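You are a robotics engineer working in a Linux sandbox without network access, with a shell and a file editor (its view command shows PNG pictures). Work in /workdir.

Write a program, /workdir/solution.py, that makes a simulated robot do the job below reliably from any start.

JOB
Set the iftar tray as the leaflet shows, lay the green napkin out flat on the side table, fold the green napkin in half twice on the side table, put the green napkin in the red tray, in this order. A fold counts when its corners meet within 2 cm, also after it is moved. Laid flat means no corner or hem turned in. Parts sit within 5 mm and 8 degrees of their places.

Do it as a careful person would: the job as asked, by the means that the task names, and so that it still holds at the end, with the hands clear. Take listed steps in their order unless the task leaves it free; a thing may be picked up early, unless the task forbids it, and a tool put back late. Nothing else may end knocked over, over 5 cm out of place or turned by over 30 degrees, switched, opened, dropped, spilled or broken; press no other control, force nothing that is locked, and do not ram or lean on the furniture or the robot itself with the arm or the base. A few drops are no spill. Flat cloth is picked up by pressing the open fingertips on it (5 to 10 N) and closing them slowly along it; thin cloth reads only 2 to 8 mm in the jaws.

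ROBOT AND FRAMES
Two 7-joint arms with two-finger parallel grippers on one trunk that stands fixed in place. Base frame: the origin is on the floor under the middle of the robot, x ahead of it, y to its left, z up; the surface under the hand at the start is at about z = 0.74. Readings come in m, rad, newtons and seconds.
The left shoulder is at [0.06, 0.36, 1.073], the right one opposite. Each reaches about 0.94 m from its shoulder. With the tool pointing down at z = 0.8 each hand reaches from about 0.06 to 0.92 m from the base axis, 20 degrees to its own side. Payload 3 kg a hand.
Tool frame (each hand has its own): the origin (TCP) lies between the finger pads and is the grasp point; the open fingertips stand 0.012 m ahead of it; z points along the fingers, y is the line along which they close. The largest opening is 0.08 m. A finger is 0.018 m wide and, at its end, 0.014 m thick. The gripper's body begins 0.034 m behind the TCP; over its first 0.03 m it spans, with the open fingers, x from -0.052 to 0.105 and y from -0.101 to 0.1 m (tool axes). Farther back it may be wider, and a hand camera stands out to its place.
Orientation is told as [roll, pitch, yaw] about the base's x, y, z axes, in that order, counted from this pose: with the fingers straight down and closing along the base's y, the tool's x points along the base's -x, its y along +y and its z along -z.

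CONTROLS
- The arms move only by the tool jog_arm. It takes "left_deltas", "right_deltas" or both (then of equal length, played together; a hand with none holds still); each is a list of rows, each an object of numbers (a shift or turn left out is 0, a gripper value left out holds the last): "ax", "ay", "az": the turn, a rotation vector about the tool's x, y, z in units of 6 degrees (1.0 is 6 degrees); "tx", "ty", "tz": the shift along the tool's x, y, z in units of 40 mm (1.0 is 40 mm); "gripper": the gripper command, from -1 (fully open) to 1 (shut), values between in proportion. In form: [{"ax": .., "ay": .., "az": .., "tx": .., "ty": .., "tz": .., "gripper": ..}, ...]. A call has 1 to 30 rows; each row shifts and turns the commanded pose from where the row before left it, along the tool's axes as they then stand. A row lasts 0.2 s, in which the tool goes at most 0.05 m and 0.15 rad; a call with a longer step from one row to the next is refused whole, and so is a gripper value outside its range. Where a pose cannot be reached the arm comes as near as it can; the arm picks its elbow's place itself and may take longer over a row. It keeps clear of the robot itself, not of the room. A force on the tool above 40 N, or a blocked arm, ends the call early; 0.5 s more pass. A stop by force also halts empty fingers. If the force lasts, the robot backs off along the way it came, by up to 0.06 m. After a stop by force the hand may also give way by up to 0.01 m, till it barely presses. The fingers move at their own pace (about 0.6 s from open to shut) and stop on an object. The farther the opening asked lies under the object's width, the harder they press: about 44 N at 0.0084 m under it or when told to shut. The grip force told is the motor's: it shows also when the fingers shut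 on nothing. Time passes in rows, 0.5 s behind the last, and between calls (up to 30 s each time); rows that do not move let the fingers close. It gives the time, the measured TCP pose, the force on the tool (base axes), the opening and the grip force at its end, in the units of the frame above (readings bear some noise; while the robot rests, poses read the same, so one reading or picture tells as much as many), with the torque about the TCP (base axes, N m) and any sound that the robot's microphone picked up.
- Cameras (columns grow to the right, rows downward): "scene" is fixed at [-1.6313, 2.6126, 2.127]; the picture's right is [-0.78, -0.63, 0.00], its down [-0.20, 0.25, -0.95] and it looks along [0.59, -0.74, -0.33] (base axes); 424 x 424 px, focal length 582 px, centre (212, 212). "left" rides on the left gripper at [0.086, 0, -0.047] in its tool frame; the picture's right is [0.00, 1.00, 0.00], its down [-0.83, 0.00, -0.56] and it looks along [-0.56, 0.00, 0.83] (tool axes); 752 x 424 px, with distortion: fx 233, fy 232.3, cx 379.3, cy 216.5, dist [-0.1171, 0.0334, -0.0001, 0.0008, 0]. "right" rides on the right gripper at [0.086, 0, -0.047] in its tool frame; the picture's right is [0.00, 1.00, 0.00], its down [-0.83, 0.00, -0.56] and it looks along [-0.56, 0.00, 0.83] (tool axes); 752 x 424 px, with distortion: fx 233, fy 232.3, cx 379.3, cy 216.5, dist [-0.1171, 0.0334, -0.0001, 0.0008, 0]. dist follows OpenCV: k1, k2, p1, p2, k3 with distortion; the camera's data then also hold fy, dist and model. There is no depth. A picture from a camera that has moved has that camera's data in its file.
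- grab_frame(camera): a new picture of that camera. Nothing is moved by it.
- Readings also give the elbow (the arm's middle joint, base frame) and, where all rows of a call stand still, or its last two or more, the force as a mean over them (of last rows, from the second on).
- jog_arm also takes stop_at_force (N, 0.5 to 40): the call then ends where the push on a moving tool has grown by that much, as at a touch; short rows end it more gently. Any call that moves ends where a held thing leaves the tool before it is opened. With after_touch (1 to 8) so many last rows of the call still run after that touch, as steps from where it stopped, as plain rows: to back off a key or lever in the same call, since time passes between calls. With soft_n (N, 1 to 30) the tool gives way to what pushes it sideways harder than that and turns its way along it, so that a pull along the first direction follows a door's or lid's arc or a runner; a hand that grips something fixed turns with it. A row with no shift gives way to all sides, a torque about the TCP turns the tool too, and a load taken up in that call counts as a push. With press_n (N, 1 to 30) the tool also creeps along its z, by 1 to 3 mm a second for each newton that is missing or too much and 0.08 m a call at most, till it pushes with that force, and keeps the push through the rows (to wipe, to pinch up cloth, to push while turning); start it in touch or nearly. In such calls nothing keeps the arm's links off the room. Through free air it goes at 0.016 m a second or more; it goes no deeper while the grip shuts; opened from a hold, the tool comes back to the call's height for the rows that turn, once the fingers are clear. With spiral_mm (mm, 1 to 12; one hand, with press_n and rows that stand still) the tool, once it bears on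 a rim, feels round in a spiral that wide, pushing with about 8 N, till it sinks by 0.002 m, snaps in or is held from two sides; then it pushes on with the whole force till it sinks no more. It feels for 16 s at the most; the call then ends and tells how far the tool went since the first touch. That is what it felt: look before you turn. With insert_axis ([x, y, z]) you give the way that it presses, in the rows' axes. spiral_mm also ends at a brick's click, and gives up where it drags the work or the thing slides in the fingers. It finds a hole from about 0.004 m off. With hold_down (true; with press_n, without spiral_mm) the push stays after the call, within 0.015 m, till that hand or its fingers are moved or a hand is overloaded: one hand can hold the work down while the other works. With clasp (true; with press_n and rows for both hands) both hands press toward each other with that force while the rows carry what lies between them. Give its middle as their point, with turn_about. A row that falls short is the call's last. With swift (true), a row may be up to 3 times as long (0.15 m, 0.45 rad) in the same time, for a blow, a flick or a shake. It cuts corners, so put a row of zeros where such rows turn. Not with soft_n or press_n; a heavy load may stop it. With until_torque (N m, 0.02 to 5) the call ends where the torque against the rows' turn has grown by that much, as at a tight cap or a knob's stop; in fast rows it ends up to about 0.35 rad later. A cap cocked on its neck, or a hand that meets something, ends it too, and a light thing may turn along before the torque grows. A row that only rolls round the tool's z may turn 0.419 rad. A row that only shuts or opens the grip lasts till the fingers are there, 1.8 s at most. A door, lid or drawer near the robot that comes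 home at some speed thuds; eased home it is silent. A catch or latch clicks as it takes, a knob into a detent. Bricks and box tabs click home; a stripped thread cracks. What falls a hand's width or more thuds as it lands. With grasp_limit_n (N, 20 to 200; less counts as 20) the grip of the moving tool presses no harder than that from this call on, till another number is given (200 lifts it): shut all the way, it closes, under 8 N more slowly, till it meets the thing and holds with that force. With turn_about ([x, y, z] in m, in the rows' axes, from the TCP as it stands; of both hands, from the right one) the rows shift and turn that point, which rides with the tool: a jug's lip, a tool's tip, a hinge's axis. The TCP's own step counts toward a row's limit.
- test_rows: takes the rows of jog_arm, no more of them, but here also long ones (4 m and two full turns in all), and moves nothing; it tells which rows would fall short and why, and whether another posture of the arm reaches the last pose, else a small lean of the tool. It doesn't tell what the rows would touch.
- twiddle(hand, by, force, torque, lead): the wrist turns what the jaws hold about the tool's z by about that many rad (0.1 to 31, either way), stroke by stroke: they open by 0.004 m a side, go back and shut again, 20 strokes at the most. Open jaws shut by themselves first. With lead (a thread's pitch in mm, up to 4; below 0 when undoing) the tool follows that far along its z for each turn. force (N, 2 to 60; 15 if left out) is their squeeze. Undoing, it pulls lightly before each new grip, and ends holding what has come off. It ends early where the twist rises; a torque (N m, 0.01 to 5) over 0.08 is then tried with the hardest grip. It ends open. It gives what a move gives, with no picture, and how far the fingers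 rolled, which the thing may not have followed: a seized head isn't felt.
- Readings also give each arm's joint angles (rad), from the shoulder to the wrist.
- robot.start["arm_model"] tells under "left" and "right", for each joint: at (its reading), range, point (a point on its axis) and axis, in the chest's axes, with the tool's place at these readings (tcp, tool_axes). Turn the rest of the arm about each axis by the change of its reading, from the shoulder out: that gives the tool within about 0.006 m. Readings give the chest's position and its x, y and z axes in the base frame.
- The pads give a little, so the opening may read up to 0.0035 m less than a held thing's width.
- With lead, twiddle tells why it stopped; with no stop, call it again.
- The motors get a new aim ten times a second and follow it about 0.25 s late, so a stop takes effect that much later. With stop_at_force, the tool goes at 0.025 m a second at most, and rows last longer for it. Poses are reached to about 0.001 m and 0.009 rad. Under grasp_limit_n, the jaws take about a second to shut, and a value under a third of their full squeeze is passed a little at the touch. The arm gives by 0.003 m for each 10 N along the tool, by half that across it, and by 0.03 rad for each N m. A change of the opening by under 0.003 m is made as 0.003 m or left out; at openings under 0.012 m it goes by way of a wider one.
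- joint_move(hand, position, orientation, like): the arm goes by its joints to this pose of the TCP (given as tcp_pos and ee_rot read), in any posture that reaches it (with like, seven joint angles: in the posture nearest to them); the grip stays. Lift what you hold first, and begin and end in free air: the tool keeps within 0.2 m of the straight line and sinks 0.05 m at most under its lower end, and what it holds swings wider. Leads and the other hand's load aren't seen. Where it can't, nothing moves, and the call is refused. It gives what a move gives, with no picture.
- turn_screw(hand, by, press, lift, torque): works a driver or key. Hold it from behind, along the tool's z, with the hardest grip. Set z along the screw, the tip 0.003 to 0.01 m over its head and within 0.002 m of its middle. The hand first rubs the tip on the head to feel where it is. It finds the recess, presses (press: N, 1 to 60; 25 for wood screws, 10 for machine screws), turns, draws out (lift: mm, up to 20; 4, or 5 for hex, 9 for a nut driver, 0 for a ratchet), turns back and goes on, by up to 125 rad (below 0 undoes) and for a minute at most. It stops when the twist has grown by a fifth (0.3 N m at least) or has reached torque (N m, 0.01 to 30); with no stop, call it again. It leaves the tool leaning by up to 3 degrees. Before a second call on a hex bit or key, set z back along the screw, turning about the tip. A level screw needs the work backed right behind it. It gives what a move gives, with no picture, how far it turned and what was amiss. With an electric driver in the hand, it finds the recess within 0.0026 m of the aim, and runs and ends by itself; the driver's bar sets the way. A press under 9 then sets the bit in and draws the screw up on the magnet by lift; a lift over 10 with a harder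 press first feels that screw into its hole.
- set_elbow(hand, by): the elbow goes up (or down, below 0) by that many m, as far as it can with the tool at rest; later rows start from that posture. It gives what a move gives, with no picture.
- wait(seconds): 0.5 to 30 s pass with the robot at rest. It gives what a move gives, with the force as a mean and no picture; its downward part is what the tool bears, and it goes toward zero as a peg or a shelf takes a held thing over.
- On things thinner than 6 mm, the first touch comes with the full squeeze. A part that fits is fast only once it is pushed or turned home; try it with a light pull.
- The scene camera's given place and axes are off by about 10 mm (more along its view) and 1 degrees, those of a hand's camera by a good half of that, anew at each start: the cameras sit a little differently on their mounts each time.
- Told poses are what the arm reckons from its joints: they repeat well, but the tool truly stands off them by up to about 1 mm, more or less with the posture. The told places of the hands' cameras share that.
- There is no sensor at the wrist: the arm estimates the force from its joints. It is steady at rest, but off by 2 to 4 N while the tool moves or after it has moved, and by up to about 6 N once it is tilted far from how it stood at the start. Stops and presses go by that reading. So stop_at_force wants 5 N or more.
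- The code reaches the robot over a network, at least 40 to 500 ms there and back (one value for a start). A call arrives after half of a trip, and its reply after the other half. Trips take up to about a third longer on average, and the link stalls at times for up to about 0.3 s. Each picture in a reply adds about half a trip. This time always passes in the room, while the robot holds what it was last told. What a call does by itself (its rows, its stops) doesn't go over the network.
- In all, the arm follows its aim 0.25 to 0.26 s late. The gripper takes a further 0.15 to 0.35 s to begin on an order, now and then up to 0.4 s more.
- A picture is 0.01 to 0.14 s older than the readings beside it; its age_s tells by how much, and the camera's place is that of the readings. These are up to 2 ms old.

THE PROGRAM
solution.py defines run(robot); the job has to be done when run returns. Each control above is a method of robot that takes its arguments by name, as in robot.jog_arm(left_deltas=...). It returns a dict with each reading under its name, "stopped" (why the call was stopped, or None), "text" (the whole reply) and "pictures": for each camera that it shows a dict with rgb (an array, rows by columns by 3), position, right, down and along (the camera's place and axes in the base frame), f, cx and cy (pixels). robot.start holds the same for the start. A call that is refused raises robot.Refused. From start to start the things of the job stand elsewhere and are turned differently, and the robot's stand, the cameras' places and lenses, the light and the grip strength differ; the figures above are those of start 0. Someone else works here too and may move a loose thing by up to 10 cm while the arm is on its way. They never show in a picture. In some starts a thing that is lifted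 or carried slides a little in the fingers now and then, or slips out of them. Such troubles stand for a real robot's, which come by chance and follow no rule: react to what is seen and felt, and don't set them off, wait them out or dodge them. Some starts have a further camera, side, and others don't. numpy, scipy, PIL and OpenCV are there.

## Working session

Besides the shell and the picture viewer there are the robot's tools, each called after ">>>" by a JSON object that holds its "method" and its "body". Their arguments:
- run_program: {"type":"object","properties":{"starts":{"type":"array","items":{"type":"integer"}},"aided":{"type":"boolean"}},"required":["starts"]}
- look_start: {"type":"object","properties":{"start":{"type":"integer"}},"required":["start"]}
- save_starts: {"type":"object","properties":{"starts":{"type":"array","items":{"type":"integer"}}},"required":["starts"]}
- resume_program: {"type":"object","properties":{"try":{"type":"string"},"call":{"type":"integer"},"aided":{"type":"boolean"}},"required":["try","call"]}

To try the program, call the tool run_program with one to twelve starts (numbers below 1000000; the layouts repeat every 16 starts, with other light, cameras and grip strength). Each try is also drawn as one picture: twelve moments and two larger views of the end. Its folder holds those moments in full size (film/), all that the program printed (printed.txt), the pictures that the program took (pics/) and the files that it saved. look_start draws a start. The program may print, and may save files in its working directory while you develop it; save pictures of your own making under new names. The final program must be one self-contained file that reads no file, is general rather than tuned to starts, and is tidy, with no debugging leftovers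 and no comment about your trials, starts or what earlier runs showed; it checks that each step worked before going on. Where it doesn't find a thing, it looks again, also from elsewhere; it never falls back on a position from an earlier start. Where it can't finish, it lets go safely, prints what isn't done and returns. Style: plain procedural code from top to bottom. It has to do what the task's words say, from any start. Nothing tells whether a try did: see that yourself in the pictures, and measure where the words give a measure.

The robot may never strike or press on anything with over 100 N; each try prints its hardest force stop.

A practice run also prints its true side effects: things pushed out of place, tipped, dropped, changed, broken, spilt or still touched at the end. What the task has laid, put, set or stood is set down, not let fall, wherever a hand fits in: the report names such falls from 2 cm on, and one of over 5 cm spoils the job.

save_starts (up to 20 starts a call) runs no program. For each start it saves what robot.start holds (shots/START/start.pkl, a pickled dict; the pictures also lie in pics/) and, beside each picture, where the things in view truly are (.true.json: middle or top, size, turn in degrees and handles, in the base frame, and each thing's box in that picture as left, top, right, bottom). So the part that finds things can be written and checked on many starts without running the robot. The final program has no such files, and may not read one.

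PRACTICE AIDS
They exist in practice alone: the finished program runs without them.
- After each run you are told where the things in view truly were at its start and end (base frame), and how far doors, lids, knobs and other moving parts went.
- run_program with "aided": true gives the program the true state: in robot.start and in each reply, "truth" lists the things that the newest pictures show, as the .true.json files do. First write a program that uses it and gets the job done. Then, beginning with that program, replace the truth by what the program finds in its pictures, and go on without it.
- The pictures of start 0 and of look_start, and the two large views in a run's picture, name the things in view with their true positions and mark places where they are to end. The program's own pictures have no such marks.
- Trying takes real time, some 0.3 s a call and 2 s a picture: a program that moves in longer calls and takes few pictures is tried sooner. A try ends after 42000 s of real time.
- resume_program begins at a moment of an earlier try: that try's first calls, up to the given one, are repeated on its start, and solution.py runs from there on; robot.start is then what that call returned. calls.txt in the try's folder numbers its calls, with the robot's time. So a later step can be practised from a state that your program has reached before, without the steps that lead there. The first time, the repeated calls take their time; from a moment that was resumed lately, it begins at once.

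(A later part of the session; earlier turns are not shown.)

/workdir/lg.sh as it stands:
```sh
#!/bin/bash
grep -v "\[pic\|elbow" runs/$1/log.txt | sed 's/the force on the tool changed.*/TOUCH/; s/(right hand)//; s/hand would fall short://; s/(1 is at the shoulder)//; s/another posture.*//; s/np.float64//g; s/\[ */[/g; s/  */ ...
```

View /workdir/v/a.png

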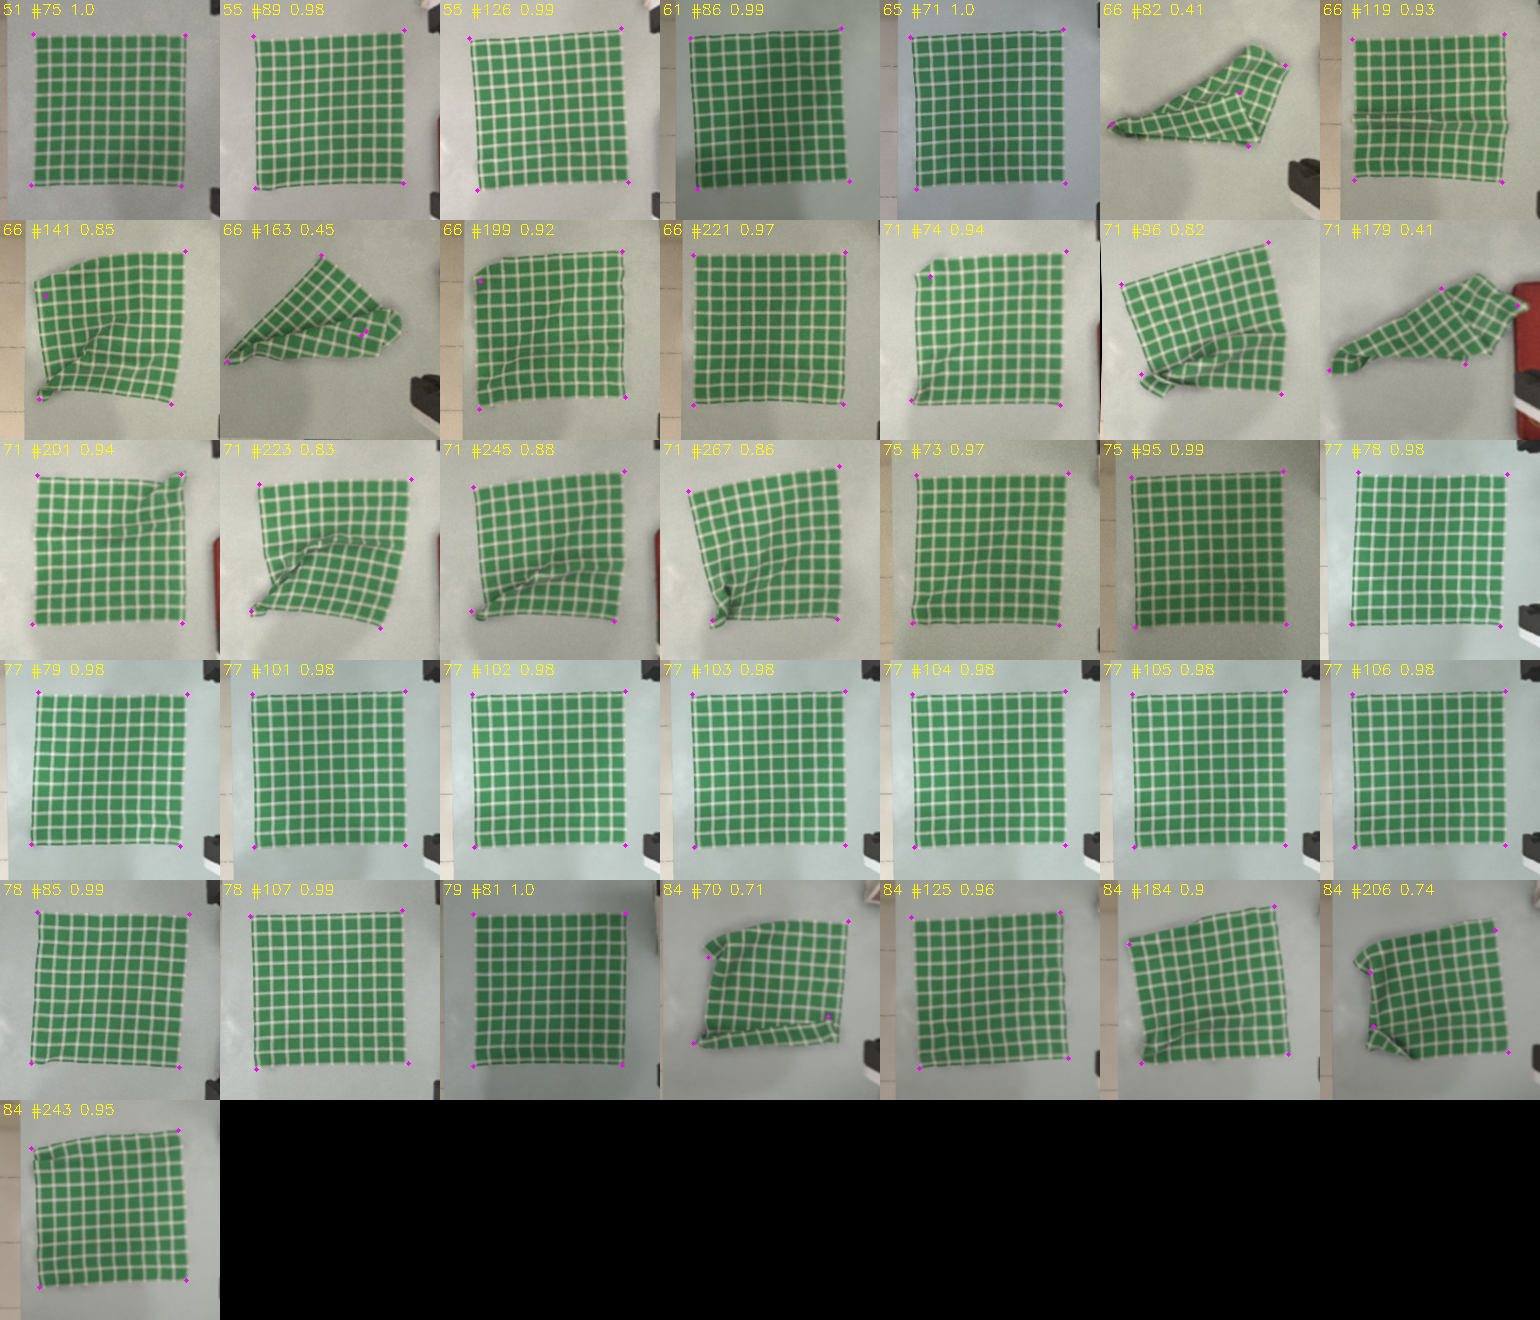

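```bash
cd /workdir; ./lg.sh 113_start57 | sed -n '/SET 6/,$p' | grep -v "^TRUE\|dates_in_bowl" | cut -c1-200 | head -42; echo; ./lg.sh 113_start61 | sed -n '/SET 4/,/SET 7/p' | grep -v "^ joints\|fit take\|check_seat" | sed 's/.*bowl \[/bowl [/' | cut -c1-200 | head -40
```

```text
SET 6 call 238
 fit take 1 date 0.52 [0.296 -0.326 0.749] e[0 0 0] 0/180 y1
 fit take 2 date 0.52 [0.296 -0.326 0.749] e[0 0 0] 0/180 y1
 fingers call 246 t 296.1 417 None [0.3011 -0.3291 0.756 ] [-36.3 22.4 30.3] F [0. -0.6 1.9] gap 0.0162 9.7
 fingers call 256 t 311.1 442 None [0.465 -0.2449 0.7669] [128.3 -29.4 -23.5] F [0.1 0.7 1.9] gap 0.0211 0.0
 fit look_closer 2 date 0.49 [0.472 -0.253 0.759] e[0 0 0] 0/180 y1
SET 6 call 263
 ELBOW NO 263 14 [0.5 0.21 -0.1 2.35 -0.38 1.02 -0.46] ['g', 'set_next_part', 'take', 'come_near']
 fit take 1 date 0.44 [0.472 -0.253 0.759] e[0 0 0] 0/180 y2
 fit take 2 date 0.44 [0.472 -0.253 0.759] e[0 0 0] 0/180 y2
 fingers call 270 t 331.1 466 None [0.4708 -0.2533 0.7665] [41. 8. -9.] F [-0.8 0.7 2.2] gap 0.0334 11.4
 ELBOW NO 272 20 [-0.02 0.28 0.35 2.7 0.58 -0.02 -0.99] ['g', 'set_next_part', 'bring_to_seat', 'come_near']
 ELBOW NO 272 21 [-0.02 0.28 0.35 2.7 0.58 -0.02 -0.99] ['g', 'set_next_part', 'bring_to_seat', 'come_near']
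 ELBOW NO 272 22 [-0.02 0.28 0.35 2.7 0.58 -0.02 -0.99] ['g', 'set_next_part', 'bring_to_seat', 'come_near']
set_next_part broke off: the hand finds no room at the seat of the date.
 fingers call 279 t 341.7 485 None [0.4717 -0.2543 0.7669] [41.1 7.5 -9. ] F [0.5 0.7 1.9] gap 0.0494 0.1
survey date 0.53 [0.472 -0.254 0.759] e[-1 0 0] 0/180 y-0
 fit look_closer 2 date 0.51 [0.472 -0.254 0.759] e[-1 0 0] 0/180 y-0
 fit take 1 date 0.44 [0.473 -0.253 0.759] e[0 1 0] 0/180 y-1
 fit take 2 date 0.44 [0.473 -0.253 0.759] e[0 1 0] 0/180 y-1
 fingers call 318 t 388.6 537 None [0.4706 -0.2555 0.7655] [39.2 12.6 -15.7] F [-0.5 0.5 2.1] gap 0.0334 11.0
 ELBOW NO 320 21 [-0.46 0.38 0.66 2.78 0.21 -0.24 -0.76] ['g', 'set_next_part', 'bring_to_seat', 'come_near']
 ELBOW NO 320 22 [-0.46 0.38 0.66 2.78 0.21 -0.24 -0.76] ['g', 'set_next_part', 'bring_to_seat', 'come_near']
 ELBOW NO 320 23 [-0.46 0.38 0.66 2.78 0.21 -0.24 -0.76] ['g', 'set_next_part', 'bring_to_seat', 'come_near']
set_next_part broke off: the hand finds no room at the seat of the date.
 fingers call 327 t 399.2 556 None [0.4705 -0.2555 0.7665] [39.3 12.7 -15.7] F [-0.8 -0.9 1.8] gap 0.0494 0.0
 ELBOW NO 329 2 [-0.64 0.3 0.78 2.85 0.09 -0.22 -0.68] ['put_back', 'attempt', 'move', 'follow']
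move broke off: a pose is out of reach.
 ELBOW NO 329 17 [-0.64 0.3 0.78 2.85 0.09 -0.22 -0.68] ['attempt', 'count_dates', 'close_views', 'look_at']
 ELBOW NO 329 16 [-0.64 0.3 0.78 2.85 0.09 -0.22 -0.68] ['attempt', 'count_dates', 'close_views', 'look_at']
 ELBOW NO 329 15 [-0.64 0.3 0.78 2.85 0.09 -0.22 -0.68] ['attempt', 'count_dates', 'close_views', 'look_at']
survey date 0.53 [0.472 -0.254 0.759] e[-1 0 0] 0/180 y-1
 fit look_closer 2 date 0.52 [0.472 -0.254 0.759] e[-1 0 0] 0/180 y-5
 fit take 1 date 0.45 [0.473 -0.254 0.759] e[0 0 0] 0/180 y2
 fit take 2 date 0.45 [0.473 -0.254 0.759] e[0 0 0] 0/180 y2
 fingers call 364 t 444.1 607 None [0.4707 -0.2546 0.767 ] [42.2 8.4 -8.7] F [0.5 -0.5 1.9] gap 0.0336 10.9
 ELBOW NO 366 20 [0.06 0.28 0.29 2.68 0.74 -0. -1.14] ['g', 'set_next_part', 'bring_to_seat', 'come_near']
 ELBOW NO 366 21 [0.06 0.28 0.29 2.68 0.74 -0. -1.14] ['g', 'set_next_part', 'bring_to_seat', 'come_near']
 ELBOW NO 366 21 [0.06 0.28 0.29 2.68 0.74 -0. -1.14] ['g', 'set_next_part', 'bring_to_seat', 'come_near']
set_next_part broke off: the hand finds no room at the seat of the date.
 fingers call 373 t 454.4 626 None [0.472 -0.2548 0.7673] [41.7 7.9 -8.8] F [-0.4 0.5 2.4] gap 0.0494 0.0
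survey date 0.53 [0.473 -0.254 0.759] e[0 0 0] 0/180 y-0

SET 4 call 177
bowl [-0.3 1.1] z0.756 t0 | coas [1.7 -0.5] z0.752 t0 | glas [0.2 1.3] z0.792 t0
 fingers call 184 t 230.2 297 None [0.4542 -0.5821 0.7655] [-9.1 -3.1 -19.6] F [-1.5 -1.6 0.1] gap 0.0338 9.2
 fingers call 194 t 245.7 324 None [0.6489 -0.2255 0.7761] [76.4 -34.7 8.6] F [-0.1 -1.9 1.5] gap 0.0388 0.1
 fit dates_in_bowl 2 date 0.51 [0.644 -0.238 0.757] e[-1 1 0] 0/0 y-3
 fit dates_in_bowl 2 date 0.20 [0.641 -0.253 0.757] e[-4 -14 0] 0/0 y-2
 fit dates_in_bowl 2 date 0.20 [0.651 -0.221 0.757] e[6 18 0] 0/0 y13
 fit dates_in_bowl 2 date 0.20 [0.653 -0.222 0.757] e[8 17 0] 0/0 y2
 fit dates_in_bowl 2 date 0.20 [0.641 -0.253 0.757] e[-4 -14 0] 0/0 y-2
 fit dates_in_bowl 2 date 0.17 [0.653 -0.216 0.757] e[8 23 0] 0/0 y11
 fit dates_in_bowl 2 date 0.51 [0.644 -0.242 0.757] e[0 0 0] 0/0 y-0
 fit dates_in_bowl 2 date 0.19 [0.649 -0.224 0.757] e[5 18 0] 0/0 y14
 fit dates_in_bowl 2 date 0.18 [0.648 -0.224 0.757] e[4 18 0] 0/0 y-5
 fit dates_in_bowl 2 date 0.15 [0.651 -0.221 0.757] e[7 21 0] 0/0 y11
SET 5 call 214
bowl [-0.3 1.1] z0.756 t0 | coas [1.7 -0.5] z0.752 t0 | date [13.3 0.1] z0.757 t0 y-1 | glas [0.2 1.3] z0.792 t0
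 fingers call 221 t 283.5 366 None [0.4043 -0.5863 0.7659] [100.9 -23.5 -4.5] F [1.2 -1.4 0.9] gap 0.0335 9.1
 fingers call 231 t 297.5 393 None [0.6483 -0.2236 0.7773] [76.3 -23.3 6. ] F [0.5 -0.6 1.3] gap 0.0385 0.1
 fit dates_in_bowl 2 date 0.51 [0.643 -0.242 0.757] e[-1 0 0] 0/0 y-1
 fit dates_in_bowl 2 date 0.38 [0.651 -0.205 0.757] e[0 1 0] 0/133 y1
 fit dates_in_bowl 2 date 0.18 [0.649 -0.224 0.757] e[-2 -18 0] 0/133 y18
 fit dates_in_bowl 2 date 0.19 [0.651 -0.225 0.757] e[7 17 0] 0/0 y2
SET 6 call 238
bowl [-0. 0.1] z0.756 t0 | coas [1.7 -0.5] z0.752 t0 | date [13.3 0.1] z0.757 t0 y-1 | date [-23.3 -1.1] z0.757 t133 y2 | glas [0.2 1.3] z0.792 t0
 fingers call 245 t 316.4 416 None [0.3924 -0.4538 0.7669] [43.4 13.8 -14.4] F [-0.9 -2.5 0.3] gap 0.0335 9.8
 fingers call 255 t 330.8 440 None [0.6485 -0.2219 0.7783] [76. -35.1 8.6] F [0.8 -0.9 1.3] gap 0.0385 0.1
 fit dates_in_bowl 2 date 0.43 [0.643 -0.241 0.757] e[-1 1 0] 0/0 y-1
 fit dates_in_bowl 2 date 0.38 [0.648 -0.224 0.757] e[-1 0 0] 0/90 y2
 fit dates_in_bowl 2 date 0.34 [0.651 -0.205 0.757] e[0 1 0] 0/134 y-1
SET 7 call 265
```

```bash
cd /workdir && wc -l src/*.py && cat src/f_setting.py
```

```text
   218 src/a_motion.py
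    91 src/b_camera.py
   124 src/c_tray.py
   268 src/d_room.py
   313 src/e_parts.py
   430 src/f_setting.py
   151 src/h_napkin.py
   139 src/i_air.py
   413 src/j_cloth.py
    16 src/k_run.py
  2163 total


# ---------------------------------------------------------------- setting the tray with the right hand

LEAFLET_ORDER = ("coaster", "glass", "cover", "bowl", "date", "date", "date")
STANDS_ON = {"glass": "coaster", "cover": "glass", "date": "bowl"}
FIRST_DATE = LEAFLET_ORDER.index("date")
DATE_PLACES = (0.0, 0.019, -0.019)    # side by side in the bowl, toward the glass
DATE_IN_HAND = np.array([0.0, 0.0, 0.0085])
YAWS = range(0, 360, 15)
# Circles that make up each part: how far along its axis, and their radius.
PROFILE = {"coaster": ((0, 0.03), (-0.016, 0.027)),
           "glass": np.linspace((0, 0.029), (-0.088, 0.024), 9),
           "cover": ((-0.009, 0.025), (0, 0.031), (0.005, 0.018), (0.024, 0.007)),
           "bowl": ((0, 0.042), (0, 0.039), (-0.004, 0.038), (-0.008, 0.0365), (-0.025, 0.034)),
           "date": ((-0.017, 0.004), (-0.009, 0.008), (0, 0.009), (0.009, 0.008), (0.017, 0.004))}
# For each way of gripping: the opening to come with, and the least and the most that the jaws read on the part.
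JAWS = {"coaster": (0.08, 0.05, 0.064), "glass": (0.08, 0.054, 0.062), "cover": (0.044, 0.009, 0.02), "bowl": (0.026, 0.0012, 0.008),
        "date": (0.05, 0.0322, 0.038), "date across": (0.031, 0.0147, 0.026), "date askew": (0.046, 0.0147, 0.038),
        "glass across": (0.076, 0.045, 0.062)}
LIGHT_GRIP = 0.0012   # dates are soft: the jaws close only this far beyond the least that they may read


def points_of(part):
    ring = circle(72) @ crosswise(part["axis"], np.array([0.6, 0.5, 0.62]))
    return np.vstack([part["centre"] + along * part["axis"] + radius * ring for along, radius in PROFILE[part["kind"]]])


def note_parts(*more):
    S["obstacles"]["parts"] = np.vstack([np.zeros((0, 3))] + [points_of(part) for part in (*S["loose"], *S["set"], *more)])


def close_views(middle, views=()):
    """These views, and as many more from close by as make two."""
    views = list(views)
    for more in (50, -20, 100):
        if len(views) < 2:
            views += filter(None, [look_at("right", middle, bearing("right", middle) + more, 30, 0.2)])
    require(views, "there is no room for a close look")
    return views


def look_closer(part, views=()):
    """The part as two close views show it near the pose it was last known in, or None if it is not there."""
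    middle = middle_of(part)
    views = close_views(middle, views)
    if part["kind"] == "date":
        part = best_of(views, "date", *resting_poses("date", middle[:2]))
    part = measured(views, part)
    return part if is_there(part) and part["match"] > 0.19 else None


def survey(spots, kinds):
    """Look down on these spots (x, y and the way to look) for the board and for the parts of these kinds that are not yet set."""
    views = list(filter(None, [look_at("right", at(spot, BOARD_Z), spot[2], 30, 0.28) for spot in spots]))
    require(views, "there is no room to look for the parts")
    board = None if "board" in S else find_board(views)
    if board is not None:
        S["board"] = board
        S["obstacles"]["board"] = raised(placed(board, plan_grid(-BOARD_HALF, BOARD_HALF + 0.001, 0.005).reshape(-1, 2)), BOARD_Z - 0.003)
    S["loose"] = [part for part in S["loose"] if part["kind"] not in kinds]
    for kind in kinds:
        missing = LEAFLET_ORDER[len(S["set"]):].count(kind)
        if missing:
            found = find_parts(views, kind, S["loose"] + S["set"], 3 if kind == "glass" else missing)
            sure = (look_closer(part) if kind == "glass" and part["match"] < 0.32 else part for part in found)
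            S["loose"] += itertools.islice(filter(None, sure), missing)
            note_parts()


def loose_parts(kind):
    """The parts of this kind that lie about, looked for where the last one was lost and then from ever new places."""
    if "lost at" in S:
        xy = S.pop("lost at")
        survey([np.r_[xy, bearing("right", xy) + more] for more in (-20, 40, 100)], [kind])
    for spots in (((-0.15, -0.24, 80), (0.02, -0.34, 80), (0.17, -0.3, 80)),
                  ((0.12, -0.12, 70), (0.0, 0.0, 60), (-0.1, -0.16, 60)),
                  ((-0.1, -0.38, 20), (0.05, -0.22, 0), (0.2, -0.42, 10))):
        if all(part["kind"] != kind for part in S["loose"]):
            survey(np.array(spots) + at(S["tray"], 0), ("cover", "bowl", "coaster", "date", "glass"))
    found = [part for part in S["loose"] if part["kind"] == kind]
    require(found, f"no {kind} is to be seen")
    return found


def tipped(axis, slope):
    """The least turn that gives this axis that slope in degrees."""
    return turn(np.cross(axis, UP), slope - np.degrees(np.arcsin(np.clip(axis[2], -1, 1))))


def grips_of(part, how, pitch=0.0):
    """Poses in which the hand may grip the part in this way, each with how much less it is liked."""
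    centre, axis = part["centre"], part["axis"]
    along = heading(axis)
    if how == "glass across":
        return [((middle_of(part) + slide * axis + 0.005 * UP, attitude(along + more, lean, roll)), abs(lean) + abs(roll) + 1000 * abs(slide))
                for more, lean, roll, slide in itertools.product((0, 180), (0, -15, 15), (0, -15, 15), (0, -0.015, 0.015, -0.028, 0.028))]
    if how in ("date across", "date askew"):
        turns = [(attitude(along + more, lean), abs(wrap(more, 180)) + 2 * abs(lean)) for more in YAWS for lean in (0, -24, 24, -38, 38)
                 if how == "date askew" or abs(wrap(more, 180)) <= 30]
        return [((centre - rise * axes[:, 2] + slide * axes[:, 0], axes), askew / 3 + 3000 * (abs(slide) + rise))
                for axes, askew in turns for rise in (0.0075, 0.01) for slide in (0, -0.005, 0.005)]
    if how == "date":
        leans = [(pitch + facets * DATE_FACET + off, 2 * abs(off)) for facets in (-1, 0, 1) for off in (0, -8, 8)]
        turns = [(attitude(along + more, lean), abs(lean) + dislike) for more in (90, -90) for lean, dislike in leans if abs(lean) < 46]
        return [((centre - axes @ DATE_IN_HAND, axes), dislike) for axes, dislike in turns if tilt_of(part) < 12]
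    if on_its_side(part):
        return [((centre - 0.016 * axis, attitude(along, lean)), 55 - lean) for lean in (55, 48)]
    level = tipped(axis, 90).T
    if how == "bowl":
        walls = [(level @ attitude(yaw), side, lean) for yaw in YAWS for side in (1, -1) for lean in (16, 6)]
        return [((centre + side * 0.04 * axes[:, 1], turn(axes[:, 0], side * lean) @ axes), 32 - 2 * lean) for axes, side, lean in walls]
    rise = {"coaster": 0.0, "glass": -0.012, "cover": 0.022}[how]
    return [((centre + (rise + shallow) * axis, level @ attitude(yaw, lean)), abs(lean) + 3000 * shallow)
            for yaw in YAWS for lean in (0, -14, 14) for shallow in (0.0, 0.004)]


def ease(goal, opening):
    """How much room hand and arm have in this pose, and how little the wrist is twisted. Below 0 there is no room."""
    wrist, twist, bend = wrist_of("right", *goal)
    tips = goal[0] + np.vstack([box_corners(*box.T) for box in hand_boxes(opening)[:2]]) @ goal[1].T
    room = min(clearance(*goal, opening, ("held",)) - S["margin"], tips[:, 2].min() - TABLE_Z - 0.001,
               reach_margin("right", *goal) + 0.03, np.linalg.norm(wrist[:2]) - FOLDED_ARM, 0.001 * (bend + 22))
    return room if room < 0 else 0.05 + min(room, 0.012) + 0.1 * min(reach_margin("right", *goal), 0.03) - 0.012 * (twist / 120) ** 2


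def backed(goal, distance):
    return goal[0] - distance * goal[1][:, 2], goal[1]


def lifted(goal, height):
    return goal[0] + height * UP, goal[1]


def ranked(grips, opening):
    """The poses among the grips that leave room, the easiest first."""
    eased = [(ease(goal, opening), dislike, goal) for goal, dislike in grips]
    return [goal for room, _, goal in sorted(eased, key=lambda e: 0.0004 * e[1] - e[0]) if room > 0]


def with_room_at_seat(part, grips):
    """Those of the grips round an upright part with which it can also be put on its seat, liked the more the easier that is."""
    kind = part["kind"]
    there = grips_of(dict(part, centre=seat_of(kind), axis=UP), kind)
    rooms = np.reshape([ease(goal, JAWS[kind][0]) for goal, _ in there], (len(YAWS), -1)).max(0)
    return [(goal, dislike - 2500 * room) for (goal, dislike), room in zip(grips, itertools.cycle(rooms)) if room > 0]


def come_near(goals, near, opening):
    """Take the hand to the pose near the first of the goals that the arm reaches, and give that goal, or None."""
    for goal in goals[:10]:
        path = route("right", near(goal), 0.0, opening)
        if feasible({"right": path + [goal]}):
            follow({"right": path}, step=0.035 if S["held"] else 0.045, opening=None if S["held"] else opening)
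            return goal
    return None


def most_like(goals, goal):
    require(goals, "the hand finds no room")
    return min(goals, key=lambda g: np.linalg.norm(g[0] - goal[0]) + 0.1 * np.linalg.norm(g[1] - goal[1]))


def in_hand():
    """The held part in the base frame, after a check that the jaws still read its width."""
    held, (place, axes) = S["held"], pose("right")
    require(JAWS[held["how"]][1] < gap("right") < JAWS[held["how"]][2], f"the {held['kind']} is not in the fingers")
    return dict(held, centre=place + axes @ held["centre"], axis=axes @ held["axis"])


def note_held(part):
    place, axes = pose("right")
    S["held"] = dict(part, centre=(part["centre"] - place) @ axes, axis=part["axis"] @ axes)


def take(part, how, pitch=0.0):
    """Look at the part once more from just above it, grip it and lift it. Tells whether there was room for this grip."""
    kind, opening = part["kind"], JAWS[how][0]
    note_parts()
    grips = grips_of(part, how, pitch)
    goals = ranked(grips if kind == "date" or on_its_side(part) else with_room_at_seat(part, grips), opening)
    note_parts(part)
    straighten("right")
    goal = come_near(goals, lambda g: backed(g, 0.065 if kind == "glass" else 0.05), opening)
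    if goal is None:
        return False
    view = look("right")
    require(is_there(measured([view], part)), f"the {kind} is no longer where it was seen")
    part = measured([view, view], part, part["views"])
    note_parts()
    goal = most_like([grip for grip, _ in grips_of(part, how, pitch) if ease(grip, opening) > -0.004], goal)
    follow({"right": [backed(goal, 0.04), goal]}, step=0.003 if kind == "date" else 0.005, stop_at_force=8)
    set_fingers("right", JAWS[how][1] - LIGHT_GRIP if kind == "date" else 0.0, grasp_limit_n=20 if kind == "date" else 25)
    closing = pose("right")[1][:, 1] * (how != "bowl")
    note_held(dict(part, how=how, origin=goal, centre=part["centre"] - closing * ((part["centre"] - pose("right")[0]) @ closing)))
    in_hand()
    move("right", *lifted(goal, 0.035), step=0.015)
    return True


def ways_to_put(centre, slope):
    """Poses of the hand that bring the held part's own point to centre, its axis at that slope."""
    level = pose("right")[1] if S["held"]["kind"] == "date" else tipped(in_hand()["axis"], slope) @ pose("right")[1]
    return [(centre - axes @ S["held"]["centre"], axes) for axes in (turn(UP, yaw) @ level for yaw in YAWS)]


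def set_down(goal, leeway=0.012):
    """Lower the held part to goal or till it touches, let it go and draw the hand back."""
    move("right", *lifted(goal, 0.022), step=0.015)
    kind = in_hand()["kind"]
    jog(rows_along({"right": [lifted(goal, height) for height in (0.004, 0.002, 0.001, 0.0)]}, 0.004), stop_at_force=7)
    in_hand()
    require(pose("right")[0][2] < goal[0][2] + leeway, f"the {kind} met something on its way down")
    set_fingers("right", min(gap("right") + (0.005 if kind == "date" else 0.016), MAX_GAP))
    S["held"] = None
    move("right", *backed(pose("right"), 0.055), step=0.015)


def look_after(part):
    """The part as it is seen, from where the hand stands and from above, near the pose in which it was let go."""
    note_parts(part)
    S["lost at"] = middle_of(part)[:2]
    seen = look_closer(part, [look("right")])
    require(seen, f"the {part['kind']} is not where it was let go")
    return seen


def lay_ready(part, pitch):
    """Move a lying glass or a date, that cannot be gripped as its place needs, to a spot where it can."""
    kind = part["kind"]
    require(any(take(part, how) for how in JAWS if how.startswith(kind + " ")), f"the hand finds no room at the {kind}")
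    if kind == "glass":
        middle, slope = at(placed(S["tray"], [0, -0.03]), TRAY_Z + GLASS_LYING), np.degrees(GLASS_SLOPE)
    else:
        spots = placed(S.get("board", S["tray"]), plan_grid([-0.1, -0.04], [0.101, 0.041], 0.02).reshape(-1, 2))
        spot = max(spots, key=lambda xy: min(np.linalg.norm(S["obstacles"]["parts"][:, :2] - xy, axis=1).min(), 0.09)
                   - 0.5 * abs(np.linalg.norm(xy - SHOULDER["right"][:2]) - 0.42) + 0.2 * np.linalg.norm(xy - seat_of("cover")[:2]))
        middle, slope = at(spot, surface_z(spot) + HEIGHT[kind] + 0.001 + 0.008 * abs(in_hand()["axis"][2])), 0

    def laid(axes):
        axis = axes @ S["held"]["axis"]
        axis = tipped(axis, slope) @ axis
        return {"kind": kind, "axis": axis, "centre": middle + axis * (HEIGHT[kind] / 2 if kind == "glass" else 0)}

    goals = [(laid(axes)["centre"] - axes @ S["held"]["centre"], axes) for _, axes in ways_to_put(middle, slope)]
    after = [max(ease(grip, JAWS[kind][0]) - 0.0004 * dislike for grip, dislike in grips_of(laid(goal[1]), kind, pitch)) for goal in goals]
    opening = gap("right") + 0.016
    goal = come_near(ranked([(g, -2500 * room) for g, room in zip(goals, after) if room > 0], opening), lambda g: lifted(g, 0.035), opening)
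    require(goal, f"the hand finds no room to lay the {kind} down")
    part = laid(goal[1])
    set_down(goal)
    S["loose"].append(look_after(part))


def seat_of(kind):
    """Where a part of this kind belongs; for dates, the middle of their row."""
    ring = placed(S["tray"], BOWL_RING if kind in ("bowl", "date") else GLASS_RING)
    below = next((part["centre"][:2] for part in S["set"] if part["kind"] == STANDS_ON.get(kind)), ring)
    return at(below + np.clip((ring - below) / 2, -0.0008, 0.0008), SEAT_Z[kind])


def in_row(along):
    """The place in the bowl that far along the row of dates."""
    return seat_of("date") + along * at(direction(S["tray"][2]), 0)


def row_so_far():
    """How far along the row each date in the bowl lies."""
    return [(date["centre"] - seat_of("date"))[:2] @ direction(S["tray"][2]) for date in S["set"][FIRST_DATE:]]


def next_in_row():
    """The place for the next date, moved a little where a neighbour leaves it too little room."""
    free = list(DATE_PLACES)
    for along in row_so_far():
        del free[np.abs(np.subtract(free, along)).argmin()]
    crowding = sum(np.sign(free[0] - along) * max(2 * RADIUS["date"] + 0.0005 - abs(free[0] - along), 0) for along in row_so_far())
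    return in_row(free[0] + np.clip(crowding, -0.0025, 0.0025))


def dates_in_bowl(views):
    """The dates that these views show in the bowl."""
    row, across = at(direction(S["tray"][2]), 0), raised(direction(S["tray"][2] + np.array([70, 80, 90, 100, 110])).T, 0)
    centres = seat_of("date") + np.multiply.outer(np.arange(-0.026, 0.027, 0.002), row)
    guesses = [best_of(views, "date", np.repeat(centre + np.outer([-0.003, 0, 0.003], across[2]), 5, 0), np.tile(across, (3, 1))) for centre in centres]
    dates = []
    for guess in sorted(guesses, key=lambda date: -date["match"]):
        if guess["match"] > 0.15 and all(abs((guess["centre"] - date["centre"]) @ row) > 0.014 for date in dates):
            dates += filter(is_there, [refine(views, guess, (0.001, 0.001, 0), (0.05, 0.05, 0))])
    return dates[:len(DATE_PLACES)]


def count_dates(*views):
    """Look into the bowl, and take the dates that lie in it as set."""
    S["set"][FIRST_DATE:] = dates_in_bowl(close_views(seat_of("date"), views))
    note_parts()


def over_bowl(offset):
    """Poses, as low as the fingers get, that hold a date over its place: they do not fit between it and the bowl's wall."""
    goals, seat = [], next_in_row()
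    for (more, pitch), roll in itertools.product(((0, 0), (0, -8), (0, -16), (180, 24), (180, 30), (180, 36)), (0, -7, 7)):
        axes = attitude(S["tray"][2] + more, pitch, roll)
        poses = ((seat + height * UP - axes @ offset, axes) for height in np.arange(0.009, 0.024, 0.0005))
        goals += itertools.islice((p for p in poses if clearance(*p, 0.041, ("held",)) > 0.0015), 1)
    goals = [goal for goal in goals if min(ease(lifted(goal, height), 0.04) for height in (0.012, 0.02, 0.03)) > 0]
    return sorted(goals, key=lambda goal: goal[0][2] + 0.1 * abs(goal[1][2, 1]) + 0.005 * (wrist_of("right", *goal)[1] / 110) ** 4)


def check_seat(view, kind):
    """Measure in this view what the part is to sit on. Tells whether that is still there."""
    if kind not in STANDS_ON:
        return kind == "bowl" or len(ring_pixels(view, seat_of(kind)[:2], 0.004)) > 20
    step = LEAFLET_ORDER.index(STANDS_ON[kind])
    below = refine([view], dict(S["set"][step], axis=UP), (0.002, 0.002, 0), 0)
    if below["match"] < 0.17:
        del S["set"][step:]
        return False
    if np.linalg.norm(below["centre"] - S["set"][step]["centre"]) > 0.0025:
        S["set"][step] = below
        note_parts()
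    return True


def ways_to_seat(kind):
    if kind == "date":
        return over_bowl(S["held"]["centre"])
    return ranked([(goal, 0) for goal in ways_to_put(seat_of(kind), 90)], min(gap("right") + 0.016, MAX_GAP))


def bring_to_seat(kind):
    """Carry the held part over its seat, look at both once more, and set it down."""
    for _ in range(3):
        goal = come_near(ways_to_seat(kind), lambda g: lifted(g, 0.045), gap("right"))
        require(goal, f"the hand finds no room at the seat of the {kind}")
        view = look("right")
        if kind != "date":
            note_held(refine([view], in_hand(), (0, 0, 0.002), 0))
        if check_seat(view, kind):
            set_down(most_like(ways_to_seat(kind), goal), 0.006 if kind == "glass" else 0.012)
            return
        require(kind == "coaster" and find_tray("right"), f"the seat of the {kind} is no longer where it was")
    raise RuntimeError("the tray does not keep still")


def roll_aside(along):
    """Roll the first date, that has not stayed in the bowl's middle, on to the place at that side with the shut fingertips."""
    side, axes = np.sign(along), over_bowl(DATE_IN_HAND)[0][1]
    corners = box_corners([-0.009, 0.009], [0], [TIP]) @ axes.T
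    edge = corners[(side * corners[:, :2] @ direction(S["tray"][2])).argmax()]
    start, end = [(at(in_row(side * way) - edge, SEAT_Z["date"] - 0.002 - corners[:, 2].min()), axes)
                  for way in (abs(along) - 0.015, DATE_PLACES[1] - 0.011)]
    require(come_near([start], lambda g: backed(g, 0.05), 0.0), "the hand finds no room over the bowl")
    follow({"right": [start, end]}, step=0.002, stop_at_force=6)
    move("right", *backed(end, 0.055), step=0.015)
    count_dates(look("right"))


def check_set(kind):
    """Look at the part that was just let go on its seat. It counts as set if it is in its place, and as loose if not."""
    if kind == "date":
        S["lost at"] = seat_of(kind)[:2]
        count_dates(look("right"))
        if len(row_so_far()) == 1 and 0.0035 < abs(row_so_far()[0]) < DATE_PLACES[1] - 0.0035:
            roll_aside(row_so_far()[0])
    else:
        part = look_after({"kind": kind, "centre": seat_of(kind), "axis": UP})
        if np.linalg.norm((part["centre"] - seat_of(kind))[:2]) < 0.003 and tilt_of(part) < 7:
            S["set"].append(dict(part, centre=at(part["centre"], SEAT_Z[kind])))
        else:
            S["loose"].append(part)


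def set_next_part():
    """Do what comes next for the leaflet's next part, and count it as set once it is seen in its place."""
    kind, pitch = LEAFLET_ORDER[len(S["set"])], 0.0
    if kind == "date":
        goals = over_bowl(DATE_IN_HAND)
        require(goals, "the hand finds no room over the bowl")
        pitch = wrap(np.degrees(np.arcsin(goals[0][1][2, 0])), DATE_FACET)
    part = max(loose_parts(kind), key=lambda p: reach_margin("right", p["centre"], attitude(45)) + 5 * p["centre"][2] - tries_near(p["centre"]))
    tries = tries_near(part["centre"])
    S["tried"].append(part["centre"][:2])
    S["lost at"], S["margin"] = middle_of(part)[:2], max(0.004 - 0.001 * tries, 0.001)
    S["loose"] = [other_part for other_part in S["loose"] if other_part is not part]
    part = tries and look_closer(part) or part
    if take(part, kind, pitch):
        bring_to_seat(kind)
        check_set(kind)
    else:
        require(kind == "date" or on_its_side(part), f"the hand finds no room at the {kind}")
        lay_ready(part, pitch)
    del S["lost at"]
    note_parts()


def put_back():
    """After a step on the tray broke off: set a part that is still held back where it was, and rise."""
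    attempt(move, "right", *lifted(pose("right"), 0.04), step=0.007)
    if S["held"] and gap("right") < (JAWS[S["held"]["how"]][1] if S["held"]["kind"] == "date" else 0.0012):
        S["lost at"] = pose("right")[0][:2]
    elif S["held"]:
        come_near([S["held"]["origin"]], lambda g: lifted(g, 0.035), gap("right"))
        jog(rows_along({"right": [(at(pose("right")[0], S["held"]["origin"][0][2]), pose("right")[1])]}, 0.005), stop_at_force=7)
        set_fingers("right", min(gap("right") + 0.016, MAX_GAP))
        attempt(move, "right", *backed(pose("right"), 0.055), step=0.015)
    S["held"] = None
    attempt(move, "right", *in_reach("right", at(pose("right")[0], max(pose("right")[0][2], 0.88)), pose("right")[1]))


def set_tray():
    """Set the parts in the leaflet's order. Tells whether all of them were set."""
    for _ in range(24):
        if len(S["set"]) < len(LEAFLET_ORDER) and not attempt(set_next_part):
            put_back()
            if len(S["set"]) >= FIRST_DATE:
                attempt(count_dates)
    return len(S["set"]) == len(LEAFLET_ORDER)


def look_round():
    """Find tray, leaflet and table, and measure how both cameras sit on the hands."""
    move("left", [0.45, pose("left")[0][1] + 0.2, 1.07])
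    require(find_tray("right"), "the tray is not to be seen")
    require(locate_leaflet("right"), "the leaflet is not to be seen")
    park("right")
    views = calibrate("left", [])
    require(measure_table(), "the table's edges are not to be seen")
    park("left")
    calibrate("right", views)
```

```bash
cd /workdir && cat src/a_motion.py src/k_run.py
```

```text
import itertools

import cv2
import numpy as np
from scipy import ndimage
from scipy.optimize import least_squares
from scipy.spatial.transform import Rotation

HANDS = ("left", "right")
UP = np.array([0.0, 0.0, 1.0])
TOOL_DOWN = np.diag([-1.0, 1.0, -1.0])
TIP = 0.012           # fingertips ahead of the TCP
MAX_GAP = 0.08
TABLE_Z = 0.74
TABLE_WIDTH = 1.23
ROW_KEYS = ("tx", "ty", "tz", "ax", "ay", "az")

# The steps of the job.
SET = "set the tray as the leaflet shows"
LAY = "lay the napkin out flat"
FOLD = "fold the napkin in half twice"
PUT = "put the napkin in the tray"

# What the program knows: the robot, its last readings, and all that it has measured.
S = {}


def require(condition, trouble):
    """Break off the step in hand unless the condition holds."""
    if not condition:
        raise RuntimeError(trouble)


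def attempt(action, *arguments, **options):
    """Carry out an action and tell whether it got to its end."""
    try:
        action(*arguments, **options)
    except (RuntimeError, S["robot"].Refused) as trouble:
        print(f"{action.__name__} broke off: {trouble}.")
        return False
    return True


# ---------------------------------------------------------------- geometry

def unit(v):
    return np.asarray(v, float) / max(np.linalg.norm(v), 1e-12)


def wrap(angle, period=360.0):
    return (angle + period / 2) % period - period / 2


def heading(v):
    return np.degrees(np.arctan2(v[1], v[0]))


def direction(degrees):
    return np.array([np.cos(np.radians(degrees)), np.sin(np.radians(degrees))])


def left_of(way):
    return np.array([-way[1], way[0]])


def at(xy, z):
    return np.array([xy[0], xy[1], z], float)


def turn(axis, degrees):
    return Rotation.from_rotvec(unit(axis) * np.radians(degrees)).as_matrix()


def attitude(yaw, pitch=0.0, roll=0.0):
    """Tool axes. At yaw 0 the camera looks along +x; a positive pitch lifts it."""
    return Rotation.from_euler("xyz", [roll, pitch, yaw], degrees=True).as_matrix() @ TOOL_DOWN


# ---------------------------------------------------------------- moving

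def other(hand):
    return "left" if hand == "right" else "right"


def pose(hand):
    reading = S["reading"]
    axes = Rotation.from_euler("xyz", reading[hand + "_ee_rot"]).as_matrix() @ TOOL_DOWN
    return np.array(reading[hand + "_tcp_pos"]), axes


def gap(hand):
    return S["reading"][hand + "_finger_gap"]


def force(hand):
    return np.array(S["reading"][hand + "_wrist_force"])


def grip_value(opening):
    return float(np.clip(1 - 2 * opening / MAX_GAP, -1, 1))


def jog(rows, **options):
    S["reading"] = S["robot"].jog_arm(**{hand + "_deltas": r for hand, r in rows.items()}, **options)
    return S["reading"]["stopped"]


def angles_of(hand, axes):
    """The tool's yaw, counted within the span of this hand's wrist, and its lean about the base's x and y."""
    hinge = np.cross(-UP, axes[:, 2])
    lean = unit(hinge) * np.degrees(np.arctan2(np.linalg.norm(hinge), -axes[2, 2]))
    yaw = heading(Rotation.from_rotvec(-lean, degrees=True).apply(-axes[:, 0]))
    middle = np.interp(np.linalg.norm(lean), [45, 90], [70, 15]) * (1 if hand == "right" else -1)
    return np.array([middle + wrap(yaw - middle), lean[0], lean[1]])


def axes_of(angles):
    return Rotation.from_rotvec([angles[1], angles[2], 0], degrees=True).as_matrix() @ attitude(angles[0])


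def row_between(a, b):
    shift = a[1].T @ (b[0] - a[0]) / 0.04
    twist = Rotation.from_matrix(a[1].T @ b[1]).as_rotvec(degrees=True) / 6
    return dict(zip(ROW_KEYS, map(float, (*shift, *twist))))


def rows_along(paths, step, swing=7.5):
    """Rows that lead each hand through its poses, the hands keeping pace."""
    last = {hand: pose(hand) for hand in paths}
    rows = {hand: [] for hand in paths}
    for goals in zip(*paths.values()):
        legs = {hand: (last[hand][0], np.asarray(goal[0]) - last[hand][0], angles_of(hand, last[hand][1]),
                       angles_of(hand, goal[1]) - angles_of(hand, last[hand][1]))
                for hand, goal in zip(paths, goals)}
        count = max(max(np.linalg.norm(leg[1]) / step, (abs(leg[3][0]) + np.hypot(*leg[3][1:])) / swing) for leg in legs.values())
        count = max(1, int(np.ceil(count)))
        for hand, (place, shift, angles, change) in legs.items():
            for part in np.arange(1, count + 1) / count:
                here = place + part * shift, axes_of(angles + part * change)
                rows[hand].append(row_between(last[hand], here))
                last[hand] = here
    return rows


def over_table(place, axes):
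    """Whether fingertips, hand, camera and wrist all stay over the table in this pose, or beside it."""
    hand = np.array([[0, 0, TIP - 0.002], [0.105, 0, -0.034], [-0.052, 0, -0.034], [0, 0.102, -0.034], [0, -0.102, -0.034]])
    points = place + np.vstack([hand @ axes.T, -0.21 * axes[:, 2] - 0.11 * UP])
    return ((points[:, 2] > TABLE_Z) | (points[:, 1] > S["table"][1] - 0.002)).all()


def arm_at(hand, joints):
    """The TCP and the tool's axes at these joint angles, and a point on each joint's axis with that axis."""
    model = S["robot"].start["arm_model"][hand]
    place, turned, points, axes = np.array(S["reading"]["chest position"]), np.eye(3), [], []
    for point, axis, angle in zip(model["point"], model["axis"], np.degrees(joints - model["at"])):
        points.append(place + turned @ point)
        axes.append(turned @ axis)
        turned = turned @ turn(axis, angle)
        place = points[-1] - turned @ point
    return place + turned @ model["tcp"], turned @ np.transpose(model["tool_axes"]), np.array(points), np.array(axes)


def elbow_keeps_off_wall(rows):
    """Foresee the right elbow: the arm turns its joints as little as it can, but may swing right round when one is at its end or races."""
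    joints, track = np.array(S["reading"]["right_joint angles"]), []
    low, high = np.transpose(S["robot"].start["arm_model"]["right"]["range"])
    low, high = np.minimum(low + 0.01, joints - 0.005), np.maximum(high - 0.01, joints + 0.005)
    for row in np.repeat([[row[key] / 2 for key in ROW_KEYS] for row in rows], 2, 0):
        tcp, tool, points, axes = arm_at("right", joints)
        effect = np.vstack([np.cross(axes, tcp - points).T, axes.T])
        change = np.linalg.pinv(effect, 0.005) @ np.r_[tool @ row[:3] * 0.04, tool @ np.radians(6 * row[3:])]
        joints = joints + change
        calm = ((low < joints) & (joints < high) & (np.abs(change) < 0.25)).all()
        upper, line = points[3] - points[1], unit(points[5] - points[1])
        swung = points[1, 1] + (upper @ line) * line[1] - np.linalg.norm(np.cross(upper, line)) * np.hypot(line[0], line[2])
        track.append(points[3, 1] - 0.02 if calm else swung - 0.04)
    return min(track) > min(S["wall"] + 0.08, S["reading"]["right_elbow"][1] - 0.025)


def feasible(paths):
    """Whether the arms reach all of these paths, the hands staying over the table and the right elbow off the wall."""
    if not all(over_table(*goal) for path in paths.values() for goal in path):
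        return False
    if "right" in paths and not elbow_keeps_off_wall(rows_along(paths, 0.045)["right"]):
        return False
    for coarseness in itertools.count(1):
        rows = rows_along(paths, 0.045 * coarseness, 7.5 * coarseness)
        if len(next(iter(rows.values()))) <= 30:
            return "every row is in reach" in S["robot"].test_rows(**{hand + "_deltas": r for hand, r in rows.items()})["text"]


def follow(paths, step=0.045, opening=None, **options):
    """Lead each hand through the poses in paths[hand], and check that it got to the last."""
    rows = rows_along(paths, step)
    count = len(next(iter(rows.values())))
    require(feasible(paths), "a pose is out of reach")
    if opening is not None:
        for r in rows.values():
            r[0]["gripper"] = grip_value(opening)
    for first in range(0, count, 30):
        stopped = jog({hand: r[first:first + 30] for hand, r in rows.items()}, **options)
        require(not stopped, f"a move was stopped ({stopped})")
    require(all(np.linalg.norm(pose(hand)[0] - path[-1][0]) < 0.012 for hand, path in paths.items()), "a move fell short")


def by_hand(steps):
    """The paths that a list of steps makes, each step with a pose for every hand that moves."""
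    return {hand: [poses[hand] for poses in steps] for hand in steps[0]}


def move(hand, place, axes=None, **options):
    follow({hand: [(np.asarray(place, float), pose(hand)[1] if axes is None else axes)]}, **options)


def set_fingers(hand, opening, **options):
    jog({hand: [{"gripper": grip_value(opening)}]}, **options)
    return gap(hand)


# ---------------------------------------------------------------- the job

def run(robot):
    S.clear()
    S.update(robot=robot, reading=robot.start, mount={hand: np.zeros(6) for hand in HANDS},
             obstacles={}, wall=-1.0, table=(0.0, 1.0), held=None, loose=[], set=[], tried=[], margin=0.004, hems=np.zeros(2))
    done = set()
    if any(attempt(look_round) for _ in range(3)) and set_tray():
        done.add(SET)
        see_to_napkin(done)
        for hand in HANDS:
            attempt(park, hand)
    for step in (SET, LAY, FOLD, PUT):
        print(f"{'Done' if step in done else 'NOT done'}: {step}.")
```

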